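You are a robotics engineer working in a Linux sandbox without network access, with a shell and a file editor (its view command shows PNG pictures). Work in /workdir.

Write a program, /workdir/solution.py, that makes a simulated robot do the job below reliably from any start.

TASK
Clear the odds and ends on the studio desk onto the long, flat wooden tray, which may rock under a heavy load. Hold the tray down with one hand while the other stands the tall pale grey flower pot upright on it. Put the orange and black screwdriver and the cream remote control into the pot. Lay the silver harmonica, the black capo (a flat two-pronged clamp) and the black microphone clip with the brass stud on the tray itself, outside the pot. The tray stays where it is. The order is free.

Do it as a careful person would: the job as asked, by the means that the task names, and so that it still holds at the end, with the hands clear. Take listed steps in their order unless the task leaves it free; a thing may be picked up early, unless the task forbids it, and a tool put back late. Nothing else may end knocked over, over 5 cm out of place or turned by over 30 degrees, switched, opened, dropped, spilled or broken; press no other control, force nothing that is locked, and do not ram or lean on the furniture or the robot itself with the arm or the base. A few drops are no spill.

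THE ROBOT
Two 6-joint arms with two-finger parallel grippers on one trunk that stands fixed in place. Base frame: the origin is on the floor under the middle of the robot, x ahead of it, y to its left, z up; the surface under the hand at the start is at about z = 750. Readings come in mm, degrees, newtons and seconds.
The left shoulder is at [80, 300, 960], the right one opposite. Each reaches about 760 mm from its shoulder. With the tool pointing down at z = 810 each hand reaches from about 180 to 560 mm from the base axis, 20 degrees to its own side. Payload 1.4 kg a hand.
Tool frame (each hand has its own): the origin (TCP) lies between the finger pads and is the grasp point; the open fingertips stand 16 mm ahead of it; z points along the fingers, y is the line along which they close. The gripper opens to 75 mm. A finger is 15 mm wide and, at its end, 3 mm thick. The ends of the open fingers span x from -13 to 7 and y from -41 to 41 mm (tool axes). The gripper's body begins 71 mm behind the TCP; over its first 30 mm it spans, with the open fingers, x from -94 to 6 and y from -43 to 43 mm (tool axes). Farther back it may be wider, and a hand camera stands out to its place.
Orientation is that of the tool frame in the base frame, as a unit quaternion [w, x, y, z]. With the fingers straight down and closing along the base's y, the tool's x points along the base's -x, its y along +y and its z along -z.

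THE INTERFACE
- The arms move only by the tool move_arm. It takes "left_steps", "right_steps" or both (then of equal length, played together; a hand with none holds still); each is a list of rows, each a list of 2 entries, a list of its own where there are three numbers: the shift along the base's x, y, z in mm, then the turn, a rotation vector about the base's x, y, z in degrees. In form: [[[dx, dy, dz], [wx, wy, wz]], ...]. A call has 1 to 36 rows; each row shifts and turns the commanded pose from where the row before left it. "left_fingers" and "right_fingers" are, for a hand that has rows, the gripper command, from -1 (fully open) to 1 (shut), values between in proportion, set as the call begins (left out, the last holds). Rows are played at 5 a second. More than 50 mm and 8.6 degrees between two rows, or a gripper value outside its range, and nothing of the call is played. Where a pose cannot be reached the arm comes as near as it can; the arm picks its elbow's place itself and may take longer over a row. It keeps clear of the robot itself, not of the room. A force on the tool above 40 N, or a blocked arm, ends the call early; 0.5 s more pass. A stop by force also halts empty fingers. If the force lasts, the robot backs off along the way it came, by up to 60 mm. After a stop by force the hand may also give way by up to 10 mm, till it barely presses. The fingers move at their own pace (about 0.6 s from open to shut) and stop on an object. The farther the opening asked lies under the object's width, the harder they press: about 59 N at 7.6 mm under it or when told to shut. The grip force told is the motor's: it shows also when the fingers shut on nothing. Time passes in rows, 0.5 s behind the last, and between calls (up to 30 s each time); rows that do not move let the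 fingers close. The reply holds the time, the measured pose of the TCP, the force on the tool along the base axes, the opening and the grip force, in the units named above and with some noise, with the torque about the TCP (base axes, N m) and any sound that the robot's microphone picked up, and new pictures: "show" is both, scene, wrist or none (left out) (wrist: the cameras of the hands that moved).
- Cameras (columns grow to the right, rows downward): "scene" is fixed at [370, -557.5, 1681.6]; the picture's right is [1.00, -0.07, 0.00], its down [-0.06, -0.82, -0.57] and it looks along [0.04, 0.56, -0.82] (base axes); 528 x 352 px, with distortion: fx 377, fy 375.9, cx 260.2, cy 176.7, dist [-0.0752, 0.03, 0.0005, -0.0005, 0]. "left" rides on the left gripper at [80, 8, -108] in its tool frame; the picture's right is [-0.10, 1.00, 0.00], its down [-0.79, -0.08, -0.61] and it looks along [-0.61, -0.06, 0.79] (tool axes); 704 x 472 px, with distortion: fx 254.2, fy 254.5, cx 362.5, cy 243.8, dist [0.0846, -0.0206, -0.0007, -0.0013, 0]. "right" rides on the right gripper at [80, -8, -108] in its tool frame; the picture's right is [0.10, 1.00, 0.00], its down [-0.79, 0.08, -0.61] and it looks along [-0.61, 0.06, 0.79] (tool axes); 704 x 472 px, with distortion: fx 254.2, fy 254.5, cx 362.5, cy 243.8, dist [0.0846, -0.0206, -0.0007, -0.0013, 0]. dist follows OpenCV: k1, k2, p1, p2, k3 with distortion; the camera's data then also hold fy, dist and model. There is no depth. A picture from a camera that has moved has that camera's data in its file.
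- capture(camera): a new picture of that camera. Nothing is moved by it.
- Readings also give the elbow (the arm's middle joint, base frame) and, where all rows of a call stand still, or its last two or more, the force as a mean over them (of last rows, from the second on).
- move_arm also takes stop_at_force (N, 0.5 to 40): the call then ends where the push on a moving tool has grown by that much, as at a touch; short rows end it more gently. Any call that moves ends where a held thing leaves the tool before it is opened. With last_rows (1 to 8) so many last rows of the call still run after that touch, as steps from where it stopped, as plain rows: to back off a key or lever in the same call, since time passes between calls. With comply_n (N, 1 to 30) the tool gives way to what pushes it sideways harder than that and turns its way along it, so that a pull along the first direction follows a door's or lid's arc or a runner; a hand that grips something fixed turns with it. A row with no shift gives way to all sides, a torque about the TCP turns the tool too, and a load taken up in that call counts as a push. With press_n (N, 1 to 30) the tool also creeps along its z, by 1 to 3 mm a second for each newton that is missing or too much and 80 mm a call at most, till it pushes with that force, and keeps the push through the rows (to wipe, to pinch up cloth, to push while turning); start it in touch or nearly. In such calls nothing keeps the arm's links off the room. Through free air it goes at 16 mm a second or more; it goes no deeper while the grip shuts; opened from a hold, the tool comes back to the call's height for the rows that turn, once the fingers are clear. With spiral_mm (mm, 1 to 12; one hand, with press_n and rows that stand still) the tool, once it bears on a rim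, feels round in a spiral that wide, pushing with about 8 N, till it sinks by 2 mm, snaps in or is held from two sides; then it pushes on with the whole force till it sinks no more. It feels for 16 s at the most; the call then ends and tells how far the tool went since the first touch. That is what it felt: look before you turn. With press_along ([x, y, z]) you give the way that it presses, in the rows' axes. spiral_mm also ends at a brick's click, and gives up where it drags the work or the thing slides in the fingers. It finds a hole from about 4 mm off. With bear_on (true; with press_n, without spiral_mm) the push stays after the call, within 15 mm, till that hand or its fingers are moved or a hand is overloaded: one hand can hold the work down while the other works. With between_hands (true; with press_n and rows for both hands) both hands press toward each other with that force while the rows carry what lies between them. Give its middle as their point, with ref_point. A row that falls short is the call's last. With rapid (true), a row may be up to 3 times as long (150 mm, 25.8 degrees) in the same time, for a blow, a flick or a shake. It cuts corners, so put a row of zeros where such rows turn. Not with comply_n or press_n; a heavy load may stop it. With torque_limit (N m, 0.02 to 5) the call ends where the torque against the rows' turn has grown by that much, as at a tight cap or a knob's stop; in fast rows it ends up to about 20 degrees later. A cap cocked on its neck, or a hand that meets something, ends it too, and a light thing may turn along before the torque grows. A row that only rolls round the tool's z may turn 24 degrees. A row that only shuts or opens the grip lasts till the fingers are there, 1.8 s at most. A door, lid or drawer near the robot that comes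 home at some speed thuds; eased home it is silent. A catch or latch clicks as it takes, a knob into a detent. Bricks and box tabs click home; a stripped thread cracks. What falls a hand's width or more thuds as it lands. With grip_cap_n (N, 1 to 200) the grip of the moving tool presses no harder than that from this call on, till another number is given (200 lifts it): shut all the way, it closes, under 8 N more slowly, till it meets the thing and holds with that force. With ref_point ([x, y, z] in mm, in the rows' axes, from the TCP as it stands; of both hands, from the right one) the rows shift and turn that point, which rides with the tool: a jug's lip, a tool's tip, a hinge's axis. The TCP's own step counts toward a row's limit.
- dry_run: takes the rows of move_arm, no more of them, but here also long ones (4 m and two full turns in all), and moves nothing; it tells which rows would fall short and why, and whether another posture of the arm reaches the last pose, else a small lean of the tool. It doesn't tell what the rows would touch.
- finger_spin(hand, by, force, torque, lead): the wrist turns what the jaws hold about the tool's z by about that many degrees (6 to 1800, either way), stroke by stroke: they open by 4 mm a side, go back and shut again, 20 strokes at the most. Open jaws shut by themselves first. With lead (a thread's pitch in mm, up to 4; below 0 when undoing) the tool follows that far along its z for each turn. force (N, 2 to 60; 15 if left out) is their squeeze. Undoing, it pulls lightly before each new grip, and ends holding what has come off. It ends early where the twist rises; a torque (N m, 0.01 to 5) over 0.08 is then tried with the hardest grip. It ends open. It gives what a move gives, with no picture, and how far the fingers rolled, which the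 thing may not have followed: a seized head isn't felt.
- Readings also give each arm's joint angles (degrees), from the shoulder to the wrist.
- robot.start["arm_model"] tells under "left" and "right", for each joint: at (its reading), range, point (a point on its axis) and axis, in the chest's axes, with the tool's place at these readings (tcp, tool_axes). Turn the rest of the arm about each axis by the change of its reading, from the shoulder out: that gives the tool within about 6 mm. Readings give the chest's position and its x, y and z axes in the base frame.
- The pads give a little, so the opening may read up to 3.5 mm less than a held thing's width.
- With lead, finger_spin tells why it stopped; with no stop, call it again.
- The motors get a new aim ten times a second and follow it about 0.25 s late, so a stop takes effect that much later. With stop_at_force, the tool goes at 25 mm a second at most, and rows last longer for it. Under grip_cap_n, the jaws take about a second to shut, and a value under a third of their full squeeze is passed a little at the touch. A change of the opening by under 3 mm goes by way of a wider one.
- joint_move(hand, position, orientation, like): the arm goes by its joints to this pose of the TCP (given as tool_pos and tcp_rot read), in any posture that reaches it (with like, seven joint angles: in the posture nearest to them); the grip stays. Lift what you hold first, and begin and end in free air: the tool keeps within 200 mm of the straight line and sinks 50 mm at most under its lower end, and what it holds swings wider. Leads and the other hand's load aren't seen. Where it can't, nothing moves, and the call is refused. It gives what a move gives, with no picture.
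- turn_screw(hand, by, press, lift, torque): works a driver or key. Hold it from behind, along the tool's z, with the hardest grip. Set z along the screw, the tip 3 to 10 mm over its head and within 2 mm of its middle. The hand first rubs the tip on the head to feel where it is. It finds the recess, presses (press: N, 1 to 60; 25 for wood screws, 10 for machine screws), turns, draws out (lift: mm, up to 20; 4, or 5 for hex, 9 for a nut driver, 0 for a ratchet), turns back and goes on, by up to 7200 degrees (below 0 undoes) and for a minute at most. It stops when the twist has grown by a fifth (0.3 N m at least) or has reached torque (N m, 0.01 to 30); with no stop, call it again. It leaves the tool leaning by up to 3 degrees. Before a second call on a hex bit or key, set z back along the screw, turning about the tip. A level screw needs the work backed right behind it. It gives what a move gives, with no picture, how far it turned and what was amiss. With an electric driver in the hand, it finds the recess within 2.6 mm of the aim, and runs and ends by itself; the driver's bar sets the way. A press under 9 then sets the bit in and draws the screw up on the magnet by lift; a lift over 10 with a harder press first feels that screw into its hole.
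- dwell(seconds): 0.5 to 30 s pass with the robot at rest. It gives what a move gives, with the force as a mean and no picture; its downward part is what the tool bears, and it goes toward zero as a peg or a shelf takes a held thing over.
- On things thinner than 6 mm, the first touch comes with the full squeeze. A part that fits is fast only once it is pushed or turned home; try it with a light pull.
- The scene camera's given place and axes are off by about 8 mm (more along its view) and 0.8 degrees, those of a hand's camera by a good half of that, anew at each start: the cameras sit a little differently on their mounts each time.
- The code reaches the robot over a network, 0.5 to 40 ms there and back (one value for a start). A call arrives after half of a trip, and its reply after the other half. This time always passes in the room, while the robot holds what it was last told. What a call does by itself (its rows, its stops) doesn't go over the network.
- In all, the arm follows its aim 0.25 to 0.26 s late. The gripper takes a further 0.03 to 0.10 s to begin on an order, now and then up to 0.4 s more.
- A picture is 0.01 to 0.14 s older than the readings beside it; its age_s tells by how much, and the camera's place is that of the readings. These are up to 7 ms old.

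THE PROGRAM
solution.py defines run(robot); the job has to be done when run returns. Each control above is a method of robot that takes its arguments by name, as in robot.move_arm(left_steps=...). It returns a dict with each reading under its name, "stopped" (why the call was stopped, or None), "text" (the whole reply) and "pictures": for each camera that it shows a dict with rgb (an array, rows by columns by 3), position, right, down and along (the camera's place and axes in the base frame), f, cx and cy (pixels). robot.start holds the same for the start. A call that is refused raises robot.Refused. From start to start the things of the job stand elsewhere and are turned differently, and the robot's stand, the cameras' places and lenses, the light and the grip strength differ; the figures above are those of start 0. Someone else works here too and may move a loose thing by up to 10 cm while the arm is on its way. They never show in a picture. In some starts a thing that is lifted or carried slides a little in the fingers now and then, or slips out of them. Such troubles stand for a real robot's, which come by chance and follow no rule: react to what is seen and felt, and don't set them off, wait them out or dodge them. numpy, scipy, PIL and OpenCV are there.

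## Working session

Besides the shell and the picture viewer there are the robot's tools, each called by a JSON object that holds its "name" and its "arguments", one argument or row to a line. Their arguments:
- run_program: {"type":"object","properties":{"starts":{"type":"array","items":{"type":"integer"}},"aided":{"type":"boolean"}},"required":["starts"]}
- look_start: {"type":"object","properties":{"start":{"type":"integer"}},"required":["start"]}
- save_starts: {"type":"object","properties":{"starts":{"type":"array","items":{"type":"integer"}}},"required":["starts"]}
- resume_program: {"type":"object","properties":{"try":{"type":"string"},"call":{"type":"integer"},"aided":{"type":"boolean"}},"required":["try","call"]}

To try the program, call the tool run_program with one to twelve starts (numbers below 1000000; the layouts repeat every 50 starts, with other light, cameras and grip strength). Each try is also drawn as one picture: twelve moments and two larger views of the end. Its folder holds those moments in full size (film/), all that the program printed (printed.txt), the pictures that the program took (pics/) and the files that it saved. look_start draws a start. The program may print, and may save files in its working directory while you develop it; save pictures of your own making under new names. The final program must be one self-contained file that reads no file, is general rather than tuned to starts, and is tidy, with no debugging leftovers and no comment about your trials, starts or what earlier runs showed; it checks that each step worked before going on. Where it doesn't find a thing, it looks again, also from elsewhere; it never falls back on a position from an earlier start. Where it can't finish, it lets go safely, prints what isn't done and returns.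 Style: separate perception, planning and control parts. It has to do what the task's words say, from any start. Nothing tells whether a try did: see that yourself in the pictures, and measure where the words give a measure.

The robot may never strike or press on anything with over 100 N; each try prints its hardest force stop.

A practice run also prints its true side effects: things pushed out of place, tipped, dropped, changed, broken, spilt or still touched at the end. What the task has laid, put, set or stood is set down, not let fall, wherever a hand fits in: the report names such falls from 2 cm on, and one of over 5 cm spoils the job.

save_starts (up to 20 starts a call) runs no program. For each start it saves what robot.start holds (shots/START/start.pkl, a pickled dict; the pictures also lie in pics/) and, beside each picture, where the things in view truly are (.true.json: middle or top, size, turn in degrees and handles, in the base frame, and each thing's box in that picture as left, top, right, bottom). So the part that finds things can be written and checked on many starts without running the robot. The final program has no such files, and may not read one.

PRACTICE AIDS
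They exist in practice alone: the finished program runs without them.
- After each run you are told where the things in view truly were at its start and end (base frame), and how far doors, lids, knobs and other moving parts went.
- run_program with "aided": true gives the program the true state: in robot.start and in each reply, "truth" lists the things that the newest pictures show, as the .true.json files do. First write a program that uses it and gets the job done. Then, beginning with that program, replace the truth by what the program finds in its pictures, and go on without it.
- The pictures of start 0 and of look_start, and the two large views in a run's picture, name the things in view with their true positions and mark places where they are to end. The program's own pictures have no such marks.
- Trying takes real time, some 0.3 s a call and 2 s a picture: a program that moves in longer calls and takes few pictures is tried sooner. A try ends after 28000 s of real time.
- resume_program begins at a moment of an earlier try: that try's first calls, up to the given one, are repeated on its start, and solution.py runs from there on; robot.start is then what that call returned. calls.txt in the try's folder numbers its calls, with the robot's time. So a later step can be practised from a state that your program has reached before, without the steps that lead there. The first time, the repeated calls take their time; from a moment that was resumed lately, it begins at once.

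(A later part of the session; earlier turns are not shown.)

View /workdir/pics/a.png

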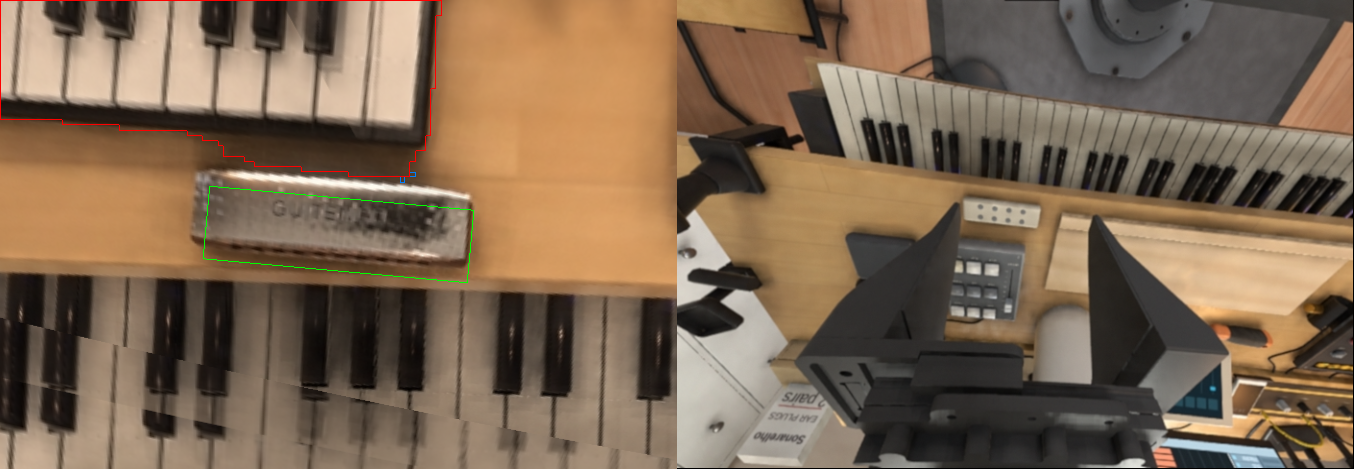

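```bash
cd /workdir && wc -l src/*.py && cat build.sh && cat src/a_base.py src/a_shapes.py
```

```text
  238 src/a_base.py
  103 src/a_shapes.py
  291 src/b_calib.py
  444 src/c_perception.py
  369 src/d_planning.py
  434 src/e_control.py
 1879 total
cd /workdir
if [ "$1" = final ]; then cat src/*.py | grep -v '#DBG' > solution.py; else cat src/*.py dev/dbg.txt $1 > solution.py; fi
python -c "import solution" 
"""Clear the studio desk onto the wooden tray.

The file has five parts: the shapes of the robot and the things, calibration,
perception, planning and control.  Lengths are in mm and angles in degrees.
"""
import itertools
from dataclasses import dataclass, field, replace
from functools import cache

import cv2
import numpy as np
from scipy import ndimage
from scipy.optimize import least_squares
from scipy.sparse import coo_matrix
from scipy.sparse.csgraph import connected_components, dijkstra
from scipy.spatial import ConvexHull
from scipy.spatial.transform import Rotation

# =============================================================================
# Geometry
# =============================================================================

HANDS = ("left", "right")
OTHER = {"left": "right", "right": "left"}
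SIDE = {"left": 1, "right": -1}
UP = np.array([0.0, 0.0, 1.0])
TOOL_DOWN = np.diag([-1.0, 1.0, -1.0])
DESK_Z = 750.0
FULL_OPENING = 75.0


class Trouble(Exception):
    """A step did not work."""


def turn(vector):
    """Rotation matrix (or matrices) of a rotation vector."""
    return Rotation.from_rotvec(np.radians(vector)).as_matrix()


def turn_vector(matrix):
    return np.degrees(Rotation.from_matrix(matrix).as_rotvec())


def unit(vector):
    return vector / np.maximum(np.linalg.norm(vector, axis=-1, keepdims=True), 1e-9)


def lattice(*axes):
    """All combinations of the given values, one per row."""
    return np.stack(np.meshgrid(*axes, indexing="ij"), -1).reshape(-1, len(axes)).astype(float)


class Pose:
    """A position p with an orientation R."""

    def __init__(self, p=(0, 0, 0), R=np.eye(3)):
        self.p, self.R = np.array(p, float), np.array(R, float)

    def __matmul__(self, other):
        return Pose(self.p + self.R @ other.p, self.R @ other.R)

    def inverse(self):
        return Pose(-self.R.T @ self.p, self.R.T)

    def apply(self, points):
        return np.asarray(points, float) @ self.R.T + self.p

    def local(self, points):
        return (np.asarray(points, float) - self.p) @ self.R

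    def shifted(self, shift):
        return Pose(self.p + shift, self.R)

    def toward(self, other, share):
        spin = turn_vector(other.R @ self.R.T)
        return Pose(self.p + share * (other.p - self.p), turn(share * spin) @ self.R)

    def gap(self, other):
        """Distance and angle to another pose."""
        return np.linalg.norm(other.p - self.p), np.linalg.norm(turn_vector(other.R @ self.R.T))

    @property
    def yaw(self):
        return np.degrees(np.arctan2(self.R[1, 0], self.R[0, 0]))


def flat_pose(x, y, z, yaw):
    return Pose((x, y, z), turn(yaw * UP))


def tool_pose(p, yaw=0.0, lean_x=0.0, lean_y=0.0):
    """The tool pointing down, turned by yaw, then leant about the base's x and y."""
    return Pose(p, turn([lean_x, lean_y, 0]) @ turn(yaw * UP) @ TOOL_DOWN)


class Chain:
    """Kinematics of one arm, for many postures at once."""

    JOINTS = [0, 1, 3, 4, 5, 6]

    def __init__(self, start, hand):
        model = start["arm_model"][hand]
        chest = Pose(start["chest position"], np.transpose(start["chest axes"]))
        self.home = np.array(model["at"])[self.JOINTS]
        self.limits = np.array(model["range"])[self.JOINTS]
        self.points = chest.apply(np.array(model["point"])[self.JOINTS])
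        self.axes = unit(np.array(model["axis"])[self.JOINTS] @ chest.R.T)
        self.tool = chest @ Pose(model["tcp"], turn(turn_vector(np.transpose(model["tool_axes"]))))

    def forward(self, angles):
        """Tool positions and orientations, and each joint's point and axis."""
        angles = np.atleast_2d(angles)
        R = np.tile(np.eye(3), (len(angles), 1, 1))
        shift = np.zeros((len(angles), 3))
        points, axes = [], []
        for point, axis, change in zip(self.points, self.axes, (angles - self.home).T):
            points.append(R @ point + shift)
            axes.append(R @ axis)
            R = R @ turn(change[:, None] * axis)
            shift = points[-1] - R @ point
        return R @ self.tool.p + shift, R @ self.tool.R, np.stack(points, 1), np.stack(axes, 1)

    def pose(self, angles):
        p, R, _, _ = self.forward(angles)
        return Pose(p[0], R[0])

    def solve(self, poses, margin=0.0, offsets=0.0):
        """Joint angles for tool poses, and whether each is reached with a margin to the joints' limits."""
        p, R = np.array([pose.p for pose in poses]), np.array([pose.R for pose in poses])
        angles = np.tile(self.home, (len(p), 1))
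        low, high = self.limits[:, 0] + offsets + margin, self.limits[:, 1] + offsets - margin
        for _ in range(16):
            at, facing, points, axes = self.forward(angles)
            error = np.hstack([p - at, 200 * np.radians(turn_vector(R @ facing.transpose(0, 2, 1)))])
            J = np.concatenate([np.cross(axes, at[:, None] - points), 200 * axes], 2)
            step = np.degrees(np.linalg.solve(J @ J.transpose(0, 2, 1) + 60 * np.eye(6),
                                              J @ error[..., None]))[..., 0]
            step /= np.maximum(1, np.abs(step).max(1, keepdims=True) / 25)
            angles = np.clip(angles + step, low, high)
        return angles, np.linalg.norm(error, axis=1) < 1


def read_pose(reply, hand):
    w, x, y, z = reply[hand + "_tcp_rot"]
    return Pose(reply[hand + "_tool_pos"], Rotation.from_quat([x, y, z, w]).as_matrix())


def read_angles(reply, hand):
    return np.array(reply[hand + "_joint angles"])[Chain.JOINTS]


class View:
    """A picture of a hand camera, with the readings that came with it.

    Its tone holds each pixel's lightness, warmth and redness, as logarithms.
    """

    def __init__(self, reply, hand):
        picture = reply["pictures"][hand]
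        self.hand = hand
        self.rgb = np.ascontiguousarray(picture["rgb"], np.uint8)
        self.lens = np.array([[picture["f"], 0, picture["cx"]],
                              [0, picture.get("fy", picture["f"]), picture["cy"]], [0, 0, 1.0]])
        self.dist = np.array(picture.get("dist", np.zeros(5)), float)
        self.angles = read_angles(reply, hand)
        self.reading = read_pose(reply, hand)
        self.opening = reply[hand + "_width"]
        red, green, blue = cv2.split(np.log(cv2.GaussianBlur(self.rgb.astype(np.float32), (0, 0), 0.7) + 8))
        self.tone = cv2.merge([(red + green + blue) / 3, red - blue, red + blue - 2 * green])
        self.camera = None      # true pose: x to the right, y down, z along the view
        self.clear = None       # pixels that the gripper does not cover
        self.features = None    # spots that other views may show too
        self.colours = None     # for each named colour, how sure each pixel is to have it
        self.of_desk = None     # clear pixels that show the desk or what lies on it

    def project(self, points, camera=None):
        """Pixels of points; far outside the picture for points out of view."""
        q = (camera or self.camera).local(points)
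        x, y = np.moveaxis(q[..., :2] / np.maximum(q[..., 2:], 1e-3), -1, 0)
        k1, k2, p1, p2, k3 = self.dist
        r2 = np.minimum(x * x + y * y, 3.0)
        gain = 1 + r2 * (k1 + r2 * (k2 + r2 * k3))
        bent = np.stack([x * gain + 2 * p1 * x * y + p2 * (r2 + 2 * x * x),
                         y * gain + 2 * p2 * x * y + p1 * (r2 + 2 * y * y)], -1)
        pixels = bent * np.diag(self.lens)[:2] + self.lens[:2, 2]
        pixels[(r2 >= 3.0) | (q[..., 2] < 1)] = -999
        return pixels

    def bearings(self, pixels):
        """Unit rays of pixels in the camera's axes."""
        flat = cv2.undistortPointsIter(np.reshape(pixels, (-1, 1, 2)).astype(float), self.lens,
                                       self.dist, None, None, (3, 30, 1e-6)).reshape(-1, 2)
        return unit(np.c_[flat, np.ones(len(flat))])

    def on_level(self, pixels, z):
        """Where the rays of pixels meet a level plane."""
        rays = self.bearings(pixels) @ self.camera.R.T
        return self.camera.p + rays * (z - self.camera.p[2]) / np.minimum(rays[:, 2:], -0.05)


def sample(image, pixels):
    """Values of an image at any array of pixels; zero outside it."""
    flat = pixels.reshape(-1, 2).astype(np.float32)
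    padded = np.vstack([flat, np.zeros((-len(flat) % 1024, 2), np.float32)]).reshape(-1, 1024, 2)
    values = cv2.remap(image, padded, None, cv2.INTER_LINEAR)
    return values.reshape((-1,) + image.shape[2:])[:len(flat)].reshape(pixels.shape[:-1] + image.shape[2:])


class Grid:
    """Square cells over a part of the desk: rows along x, columns along y."""

    def __init__(self, low, high, cell):
        self.low, self.cell = np.array(low, float), cell
        self.xy = np.stack(np.meshgrid(np.arange(low[0], high[0], cell), np.arange(low[1], high[1], cell),
                                       indexing="ij"), -1).astype(float)
        self.shape = self.xy.shape[:2]

    def points(self, z):
        return np.dstack([self.xy, np.broadcast_to(z, self.shape)])

    def lookup(self, values, points):
        cells = np.rint((points[..., :2] - self.low) / self.cell).astype(int)
        return values[np.clip(cells[..., 0], 0, self.shape[0] - 1), np.clip(cells[..., 1], 0, self.shape[1] - 1)]


WORK_AREA = ((240, -640), (780, 640))
REACH_AREA = ((240, -590), (780, 560))


def interpolate(waypoints, step, turn_step):
    """Poses along straight lines through the waypoints, the first one included."""
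    path = [waypoints[0]]
    for a, b in zip(waypoints, waypoints[1:]):
        distance, angle = a.gap(b)
        count = int(max(distance / step, angle / turn_step)) + 1
        path += [a.toward(b, (i + 1) / count) for i in range(count)]
    return path


# =============================================================================
# The things: convex coloured parts in a frame on the surface that they lie on
# =============================================================================

def block(xs, ys, zs):
    return lattice(xs, ys, zs)


def ring(radius, z, count=48):
    angles = np.arange(count) * 2 * np.pi / count
    return np.c_[radius * np.cos(angles), radius * np.sin(angles), np.full(count, z)]


def rod(a, b, radius, end_radius=None):
    tip_over = Rotation.align_vectors([np.subtract(b, a)], [UP])[0]
    return np.vstack([tip_over.apply(ring(radius, 0, 12)) + a, tip_over.apply(ring(end_radius or radius, 0, 12)) + b])


def trough(x, radius, half_length):
    """The slats of a round trough that lies along y, open at the top."""
    rim = [(x + r * np.sin(a), radius - r * np.cos(a)) for a in np.radians(np.linspace(-135, 135, 10))
           for r in (radius + 0.7, radius - 2.5)]
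    return [np.array([(u, y, z) for u, z in rim[i:i + 4] for y in (-half_length, half_length)])
            for i in range(0, len(rim) - 2, 2)]


@dataclass(eq=False)
class Grip:
    """A place where a thing can be pinched."""
    at: tuple               # the point between the pads
    across: float           # direction in which the fingers close
    width: float
    openings: tuple         # the most forgiving one first
    bite: tuple             # how far the fingertips must, and should, reach past that point
    most_roll: int = 0      # how far the line between the fingertips may slope
    cost: float = 0.0
    lean: float = 0.0       # how far the pinched faces lean in the direction in which the fingers close


@dataclass(eq=False)
class Shape:
    name: str
    parts: list             # colour and corner points of each
    grips: list = field(default_factory=list)

    def __post_init__(self):
        self.points = np.vstack([points for _, points in self.parts])
        self.height = self.points[:, 2].max()
        self.radius = np.hypot(*self.points[:, :2].T).max()
        self.outline = self.points[ConvexHull(self.points[:, :2]).vertices] * [1, 1, 0]
        self.faces = [np.unique(ConvexHull(points).equations.round(4), axis=0) for _, points in self.parts]


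TRAY_BED, TRAY_STRIP = 8.0, 14.0
BED_LOW, BED_HIGH = np.array([-220, -53]), np.array([220, 75])
TRAY = Shape("tray", [("tray", block([-220, 220], [-75, 75], [0, TRAY_BED])),
                      ("tray", block([-220, 220], [-75, -53], [0, TRAY_STRIP]))])

POT_HEIGHT, POT_WALL, POT_FLOOR = 185.0, 6.0, 9.0
POT_LEVELS, POT_RADII = [0, 25, 100, POT_HEIGHT], [52, 62, 67, 73]
POT = Shape("flower pot", [("pale", np.vstack([ring(r, z, 20) for r, z in zip(POT_RADII, POT_LEVELS)]))],
            [Grip(turn(bearing * UP) @ (68.5, 0, POT_HEIGHT - 24), bearing, 7, (40,), (10, 10), lean=4)
             for bearing in range(0, 360, 20)])
# The space over the pot that the screwdriver's handle may stand in.
POT_CROWN = Shape("crown", [("orange", np.vstack([ring(75, POT_HEIGHT, 12), ring(90, POT_HEIGHT + 55, 12)]))])

SCREWDRIVER = Shape("screwdriver",
                    [("silver", rod((0, 0, 15), (50, 0, 14.5), 3)),
                     ("silver", rod((50, 0, 14.5), (100, 0, 14), 3)),
                     ("orange", np.vstack([rod((-103, 0, 16), (-98, 0, 16), 8, 15),
                                           rod((-98, 0, 16), (-88, 0, 16), 15, 16.5)])),
                     ("orange", rod((-24, 0, 15), (-1, 0, 15), 14.5)),
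                     ("black", np.vstack([rod((-88, 0, 16), (-55, 0, 16), 16.5),
                                          rod((-55, 0, 16), (-25, 0, 15), 16.5, 13.5)]))],
                    [Grip((-68, 0, 16), 90, 32, (54, 46), (5, 12), 25)])

REMOTE = Shape("remote control", [("cream", block([-55, 0, 55], [-17, 17], [1, 10]))],
               [Grip((x, 0, 5.5), 90, 33.5, (54, 48, 43), (4, 5.5)) for x in (-40, 40)])

HARMONICA = Shape("harmonica", [("silver", np.vstack([block([-51, 0, 51], [-14, 14], [6, 15]),
                                                      block([-49, 49], [-11, 11], [1, 20])]))],
                  [Grip((x, 0, 10.5), 90, 27, (48, 42, 37), (3, 8), 10, abs(x) / 15) for x in (0, -15, 15, -30, 30)])

CLIP = Shape("microphone clip",
             [("brass", rod((10, 0, 17), (25.5, 0, 17), 7))] + [("black", slat) for slat in trough(-8.5, 17, 27.5)],
             [Grip((0, 0, 17), 0, 51, (70, 63), (3, 10), 15),
              Grip((6, 0, 15), 90, 55, (73, 66), (3, 10), 15, 1.0),
              Grip((-23, 0, 15), 90, 55, (73, 66), (3, 10), 15, 2.5),
              Grip((-8.5, -19, 17), 0, 34, (52, 45), (5, 10), 20, 2.0),
              Grip((-8.5, 19, 17), 0, 34, (52, 45), (5, 10), 20, 2.0)])

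CAPO = Shape("capo",
             [("black", block([-34.8, -25], [-22.5, 26], [3, 10])),
              ("black", block([-25, 36.3], [10, 26], [2, 11])),
              ("black", flat_pose(-30, -7, 0, -14).apply(block([0, 62], [-4, 4], [3, 10]))),
              ("silver", rod((-30, -7, 11), (-30, -7, 12), 6.5))],
             [Grip((-2, -18, 6), 0, 65.5, (75,), (4, 6), 5, 0.5),
              Grip((-3, 4, 6), 90, 44, (62, 56), (3, 6), 5),
              Grip((14, 18, 6), 90, 16, (30,), (3, 6), 10, 1.0)])

FOR_TRAY, FOR_POT = (HARMONICA, CLIP, CAPO), (REMOTE, SCREWDRIVER)
```

```bash
cd /workdir && cat src/b_calib.py
```

```text
# =============================================================================
# Calibration: where the cameras and the fingers truly are
# =============================================================================

# Outline of a finger as its camera sees it (tool axes, y counted from the pad),
# from the outer root over the tip down the back edge; then the carriage's edge.
FINGER_OUTLINE = np.array([[10.8, 20.8, -58.9], [8.1, 23.3, -54.3], [6.9, 7.1, -12.1], [6.9, 2.3, 14.9],
                           [5.3, 0.2, 16.3], [-6.4, -0.3, 14.1], [-39.5, 1.2, -24.2],
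                           [9.3, -12.8, -64.8], [9.3, -31.5, -64.7]])
FINGER_EDGES = [(0, 1, 4), (1, 2, 12), (2, 3, 6), (3, 4, 2), (4, 5, 4), (5, 6, 12)]
CARRIAGE_EDGE = (7, 8, 6)
# The tray's upper edges, anticlockwise; its x runs along it and its raised strip is at -y.
TRAY_EDGES = np.array([[[220, 75, 8], [-220, 75, 8]], [[-220, 75, 8], [-220, -50, 8]],
                       [[-220, -75, 14], [220, -75, 14]], [[220, -50, 8], [220, 75, 8]]], float)
MOUNT_SPREAD = np.array([4, 4, 4, 0.3, 0.3, 0.3])


def nominal_mount(hand):
    """The camera's pose in the tool frame as built."""
    s = SIDE[hand]
    axes = [[-0.0976 * s, 0.9952, 0], [-0.7872, -0.0772 * s, -0.6118], [-0.6089, -0.0597 * s, 0.7910]]
    return Pose([79.8, 7.7 * s, -108], turn(turn_vector(np.transpose(axes))))


def nudged(pose, change):
    return Pose(pose.p + change[:3], turn(change[3:]) @ pose.R)


def outline_pixels(view, camera, points, tangents):
    """Pixels of outline points and the picture normals there."""
    pixels = view.project(points, camera)
    along = unit(view.project(points + 0.01 * tangents, camera) - pixels)
    return pixels, np.stack([along[..., 1], -along[..., 0]], -1)


def finger_outline(view):
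    points, tangents = [], []
    for side in (-1, 1):
        for a, b, count in FINGER_EDGES + [CARRIAGE_EDGE] * (side == SIDE[view.hand]):
            run = FINGER_OUTLINE[b] - FINGER_OUTLINE[a]
            shares = (np.arange(count)[:, None] + 0.5) / count * 0.8 + 0.1
            points.append((FINGER_OUTLINE[a] + shares * run + [0, view.opening / 2, 0]) * [1, side, 1])
            tangents.append(np.tile(-side * run * [1, side, 1], (count, 1)))
    return np.vstack(points), np.vstack(tangents)


def fit_mount(views):
    """The camera's pose on the hand, from the outline of the dark open fingers in its pictures."""
    view, nominal = views[0], nominal_mount(views[0].hand)
    light = np.mean([np.sqrt(v.rgb.max(2).astype(np.float32)) for v in views], 0)
    points, tangents = finger_outline(view)
    shifts = lattice(*[np.arange(-14, 14.1, 1)] * 3)
    pixels, normals = outline_pixels(view, nominal, points - shifts[:, None], tangents)
    contrast = sample(light, pixels + 2.5 * normals) - sample(light, pixels - 2.5 * normals)
    change = np.r_[shifts[np.clip(contrast, -1, 2).mean(1).argmax()], 0, 0, 0]
    offsets = np.arange(-4, 4.1, 0.2)
    for _ in range(3):
        pixels, normals = outline_pixels(view, nudged(nominal, change), points, tangents)
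        across = pixels[:, None] + offsets[:, None] * normals[:, None]
        rise = sample(light, across + normals[:, None]) ** 2 - sample(light, across - normals[:, None]) ** 2
        edge = across[np.arange(len(points)), rise.argmax(1)]

        def misfit(x):
            off = ((view.project(points, nudged(nominal, x)) - edge) * normals).sum(1)
            return np.r_[off[rise.max(1) > 6] / 0.7, x / MOUNT_SPREAD]

        change = least_squares(misfit, change, loss="soft_l1").x
    return nudged(nominal, change)


def uncovered_pixels(view, mount):
    """Mask of the picture without the fingers and the gripper's body."""
    covered = np.zeros(view.rgb.shape[:2], np.uint8)
    finger = np.vstack([FINGER_OUTLINE[:7], [[-75, 1, -66], [-40, 23, -72], [9, 23, -68]]])
    body = lattice([-90, 10], [-43, -20, 0, 20, 43], [-64, -80, -105])
    outlines = [view.project((finger + [0, view.opening / 2, 0]) * [1, side, 1], mount) for side in (-1, 1)]
    corners = view.project(body, mount)
    corners = corners[corners[:, 0] > -900]
    corners = np.vstack([corners, corners + [0, 300]])
    outlines.append(cv2.convexHull(corners.astype(np.float32)))
    for outline in outlines:
        cv2.fillPoly(covered, [np.rint(outline).astype(np.int32)], 1)
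    covered[:3] = 1
    return 1 - cv2.dilate(covered, np.ones((7, 7), np.uint8)).astype(np.float32)


class ArmModel:
    """Turns an arm's readings into true poses: joint offsets, sag under its own weight, camera mount."""

    # Spread of the unknowns: six joint offsets, four compliances (degrees per N m), the mount.
    SPREAD = np.array([0.7, 0.7, 0.7, 2.5, 2.5, 3.5, 0.06, 0.1, 0.4, 0.4, 0.5, 0.5, 0.5, 0.2, 0.2, 0.2])
    PLAY = np.array([0.12, 0.1, 0.1, 0.2, 0.2, 0.2])
    LIMIT_MARGIN = np.array([4, 4, 12, 3, 6, 3])

    def __init__(self, start, hand):
        self.chain = Chain(start, hand)
        self.finger_mount = nominal_mount(hand)
        self.errors = np.zeros(len(self.SPREAD))

    @property
    def mount(self):
        return nudged(self.finger_mount, self.errors[10:])

    def bending(self, angles):
        """Matrix from the offsets and compliances to the error of each joint."""
        p, R, points, axes = (part[0] for part in self.chain.forward(angles))
        centres = np.array([points[0], points[1:3].mean(0), points[2:4].mean(0), points[4], points[5],
                            p + R @ [-44, 0, -90]])
        weights = -np.outer([0, 14, 10, 4.5, 4, 5], UP) / 1000
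        torques = [axes[j] @ np.cross(centres[j:] - points[j], weights[j:]).sum(0) for j in range(6)]
        return np.hstack([np.eye(6), np.diag(torques)[:, 1:5]])

    def true_pose(self, reading, angles, play=0.0):
        true_angles = angles + self.bending(angles) @ self.errors[:10] + play
        return self.chain.pose(true_angles) @ self.chain.pose(angles).inverse() @ reading

    def postures(self, poses):
        """True joint angles for true poses, and whether the arm reaches each with ease."""
        return self.chain.solve(poses, self.LIMIT_MARGIN, self.errors[:6])

    def readings_for(self, poses):
        """What the motors read when the tool truly is at each of these poses."""
        angles, _ = self.chain.solve(poses, offsets=self.errors[:6])
        return [self.chain.pose(q - self.bending(q) @ self.errors[:10]) @ self.chain.pose(q).inverse() @ t
                for q, t in zip(angles, poses)]

    def camera_slopes(self, view):
        """How the camera's place and turn (radians) change with the errors and with the joints' play."""
        _, R, points, axes = (part[0] for part in self.chain.forward(view.angles))
        joints = np.radians(np.vstack([np.cross(axes, view.camera.p - points).T, axes.T]))
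        mount = np.block([[R, np.zeros((3, 3))], [np.zeros((3, 3)), np.radians(R)]])
        return np.hstack([joints @ self.bending(view.angles), mount]), joints


def desk_features(view):
    """SIFT features of the picture as seen from straight above: pixels and descriptors."""
    height = view.camera.p[2] - DESK_Z
    reach = 1.9 * height
    grid = Grid(np.maximum(view.camera.p[:2] - reach, (150, -750)),
                np.minimum(view.camera.p[:2] + reach, (880, 750)), np.clip(height / 380, 0.5, 0.9))
    pixels = view.project(grid.points(DESK_Z + 15)).astype(np.float32)
    grey = sample(cv2.cvtColor(view.rgb, cv2.COLOR_RGB2GRAY), pixels)
    mask = cv2.erode((sample(view.clear, pixels) > 0.99).astype(np.uint8), np.ones((13, 13), np.uint8))
    sift = cv2.SIFT_create(nfeatures=2500, contrastThreshold=0.015, edgeThreshold=6)
    spots = {k.pt: cv2.KeyPoint(*k.pt, k.size, 0, k.response, k.octave)
             for k in sift.detect(grey, mask) if k.size * grid.cell < 14}
    spots, descriptors = sift.compute(grey, list(spots.values()))
    if not spots:
        return np.zeros((0, 2)), np.zeros((0, 128), np.float32)
    return (sample(pixels, np.array([k.pt for k in spots])),
            np.sqrt(descriptors / np.maximum(descriptors.sum(1, keepdims=True), 1)))


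def match_features(a, b):
    """Index pairs of the features that two views share."""
    (pixels_a, marks_a), (pixels_b, marks_b) = a.features, b.features
    if min(len(pixels_a), len(pixels_b)) < 10:
        return np.zeros((0, 2), int)
    unlike = np.sqrt(np.maximum(2 - 2 * marks_a @ marks_b.T, 0))
    at_a, at_b = a.on_level(pixels_a, DESK_Z + 15), b.on_level(pixels_b, DESK_Z + 15)
    unlike[np.hypot(at_a[:, :1] - at_b[:, 0], at_a[:, 1:2] - at_b[:, 1]) > 80] = 0.8
    best = unlike.argmin(1)
    first, second = np.partition(unlike, 1, axis=1)[:, :2].T
    good = np.flatnonzero((first < 0.75 * second) & (first < 0.42)
                          & (unlike.argmin(0)[best] == np.arange(len(best))))
    return np.c_[good, best[good]]


def feature_products(views, seen_in, track, bearings, points, tolerance):
    """Per view and feature, the products of the slopes by camera (6), by place (3) and the miss (1)."""
    rays = np.einsum("nij,nj->ni", np.array([v.camera.R for v in views])[seen_in], bearings)
    offsets = points[track] - np.array([v.camera.p for v in views])[seen_in]
    toward, distance = unit(offsets), np.linalg.norm(offsets, axis=1)
    miss = 300 * np.linalg.norm(toward - rays, axis=1)
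    weight = (300 / 0.7 / np.sqrt(1 + (miss / tolerance) ** 2))[:, None, None]
    by_point = weight * (np.eye(3) - toward[:, :, None] * toward[:, None]) / distance[:, None, None]
    by_turn = weight * np.cross(np.eye(3), rays[:, None])
    terms = np.concatenate([-by_point, by_turn, by_point, weight * (toward - rays)[..., None]], 2)
    products = np.zeros((len(views), len(points), 10, 10))
    products[seen_in, track] = terms.transpose(0, 2, 1) @ terms
    return products


def tray_edge_terms(view, tray, tolerance):
    """How far the tray's outline in a view lies from where it should, with the slopes by camera and by tray."""
    ends = tray.apply(TRAY_EDGES)
    shares = np.linspace(0.04, 0.96, 12)[:, None, None]
    points = (ends[:, 0] + shares * (ends[:, 1] - ends[:, 0])).reshape(-1, 3)
    tangents = np.tile(unit(ends[:, 1] - ends[:, 0]), (len(shares), 1))
    offsets = points - view.camera.p
    distance, outward = np.linalg.norm(offsets, axis=1)[:, None], unit(np.cross(offsets, tangents))
    steps = np.arange(-3 - tolerance, 3 + tolerance, 0.2)
    pixels = view.project(points[:, None] + steps[:, None] / 300 * (distance * outward)[:, None])
    rise = ndimage.gaussian_filter1d(sample(view.tone, pixels)[..., 1], 4, order=1, mode="nearest")
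    good = ((rise.max(1) > 0.006) & (sample(view.clear, pixels).min(1) > 0.99)
            & ((np.cross(tangents, UP) * offsets).sum(1) > 0))
    miss = steps[rise.argmax(1)]
    weight = good / 0.7 / np.sqrt(1 + (miss / tolerance) ** 2)
    by_shift = 300 * weight[:, None] * outward / distance
    by_turn = 300 * weight[:, None] * np.cross(offsets / distance, outward)
    by_yaw = np.radians((by_shift * np.cross(UP, points - tray.p)).sum(1))
    view.dbg = (miss * distance[:, 0] / 300, good)  #DBG
    return weight * miss, np.hstack([by_shift, by_turn]), -np.c_[by_shift[:, :2], by_yaw]


class Calibration:
    """Finds both arms' errors by a bundle adjustment over the survey pictures."""

    def __init__(self, start):
        self.arms = {hand: ArmModel(start, hand) for hand in HANDS}
        self.matches = {}

    def place(self, view, play=0.0):
        arm = self.arms[view.hand]
        view.camera = arm.true_pose(view.reading, view.angles, play) @ arm.mount

    def view(self, reply, hand):
        view = View(reply, hand)
        self.place(view)
        view.clear = uncovered_pixels(view, self.arms[hand].mount)
        return view

    def fit_mounts(self, views):
        for hand, arm in self.arms.items():
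            arm.finger_mount = fit_mount([v for v in views if v.hand == hand])
        for view in views:
            self.place(view)
            view.clear = uncovered_pixels(view, self.arms[view.hand].mount)

    def tracks(self, views):
        """Features seen in three views or more: view, point, pixel of each sighting."""
        fresh = [view for view in views if view.features is None]
        for view in fresh:
            view.features = desk_features(view)
        self.matches = {(a, b): match_features(a, b) if a in fresh or b in fresh else self.matches[a, b]
                        for a, b in itertools.combinations(views, 2)}
        first = np.cumsum([0] + [len(v.features[0]) for v in views])
        links = np.vstack([pairs + first[[views.index(a), views.index(b)]] for (a, b), pairs in self.matches.items()])
        _, track = connected_components(coo_matrix((np.ones(len(links)), links.T), (first[-1],) * 2), False)
        seen_in = np.repeat(np.arange(len(views)), np.diff(first))
        counts = coo_matrix((np.ones(len(track)), (track, seen_in))).toarray()
        keep = ((counts.sum(1) >= 3) & (counts.max(1) == 1))[track]
        if keep.sum() < 30:
            raise Trouble("the pictures have too little in common to measure the arms")
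        pixels = np.vstack([v.features[0] for v in views])
        return seen_in[keep], np.unique(track[keep], return_inverse=True)[1], pixels[keep]

    def adjust(self, views, tray=None, settled=False):
        """Gauss-Newton over the arms' errors, each view's joint play, the tray's pose and the features' places.

        The tray, once it is found, gives the scale and the level.  Returns its better pose,
        unless that is settled.
        """
        seen_in, track, pixels = self.tracks(views)
        count, size = len(views), len(ArmModel.SPREAD)
        bearings, points = np.zeros((len(track), 3)), np.zeros((track.max() + 1, 3))
        for i in np.unique(seen_in):
            bearings[seen_in == i] = views[i].bearings(pixels[seen_in == i])
            points[track[seen_in == i]] = views[i].on_level(pixels[seen_in == i], DESK_Z + 15)
        x = np.concatenate([self.arms[hand].errors for hand in HANDS] + [np.zeros(6 * count + 3)])
        prior = np.r_[ArmModel.SPREAD, ArmModel.SPREAD, np.tile(ArmModel.PLAY, count),
                      np.full(3, 0.01 if settled else 50)] ** -2.0
        for tolerance in np.maximum(12 * 0.7 ** np.arange(*((2, 12) if settled else (0, 20))), 0.6):
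            slopes = np.zeros((count, 6, len(x)))
            for i, view in enumerate(views):
                own = slice(size * HANDS.index(view.hand), size * (HANDS.index(view.hand) + 1))
                play = slice(2 * size + 6 * i, 2 * size + 6 * i + 6)
                self.arms[view.hand].errors = x[own]
                self.place(view, x[play])
                slopes[i, :, own], slopes[i, :, play] = self.arms[view.hand].camera_slopes(view)
            products = feature_products(views, seen_in, track, bearings, points, tolerance)
            per_view, per_point = products.sum(1), products.sum(0)
            spread = np.linalg.inv(per_point[:, 6:9, 6:9] + 1e-3 * np.eye(3))
            coupling = np.einsum("vcx,vpck->xpk", slopes, products[:, :, :6, 6:9], optimize=True)
            carried = np.einsum("xpk,pkl->xpl", coupling, spread).reshape(len(x), -1)
            normal = (np.einsum("vcx,vcd,vdy->xy", slopes, per_view[:, :6, :6], slopes, optimize=True)
                      - carried @ coupling.reshape(len(x), -1).T + np.diag(prior))
            slope = (np.einsum("vcx,vc->x", slopes, per_view[:, :6, 9])
                     - carried @ per_point[:, 6:9, 9].ravel() + prior * x)
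            moved = tray and flat_pose(*(tray.p[:2] + x[-3:-1]), DESK_Z, tray.yaw + x[-1])
            for view, by_unknowns in zip(views, slopes) if tray else ():
                miss, by_camera, by_tray = tray_edge_terms(view, moved, tolerance)
                rows = by_camera @ by_unknowns
                rows[:, -3:] = by_tray
                normal, slope = normal + rows.T @ rows, slope + rows.T @ miss
            step = -np.linalg.solve(normal, slope)
            x = x + step
            points -= np.einsum("pkl,pl->pk", spread, per_point[:, 6:9, 9] + np.tensordot(step, coupling, 1))
        self.dbg = (x, points, np.linalg.inv(normal))  #DBG
        return moved
```

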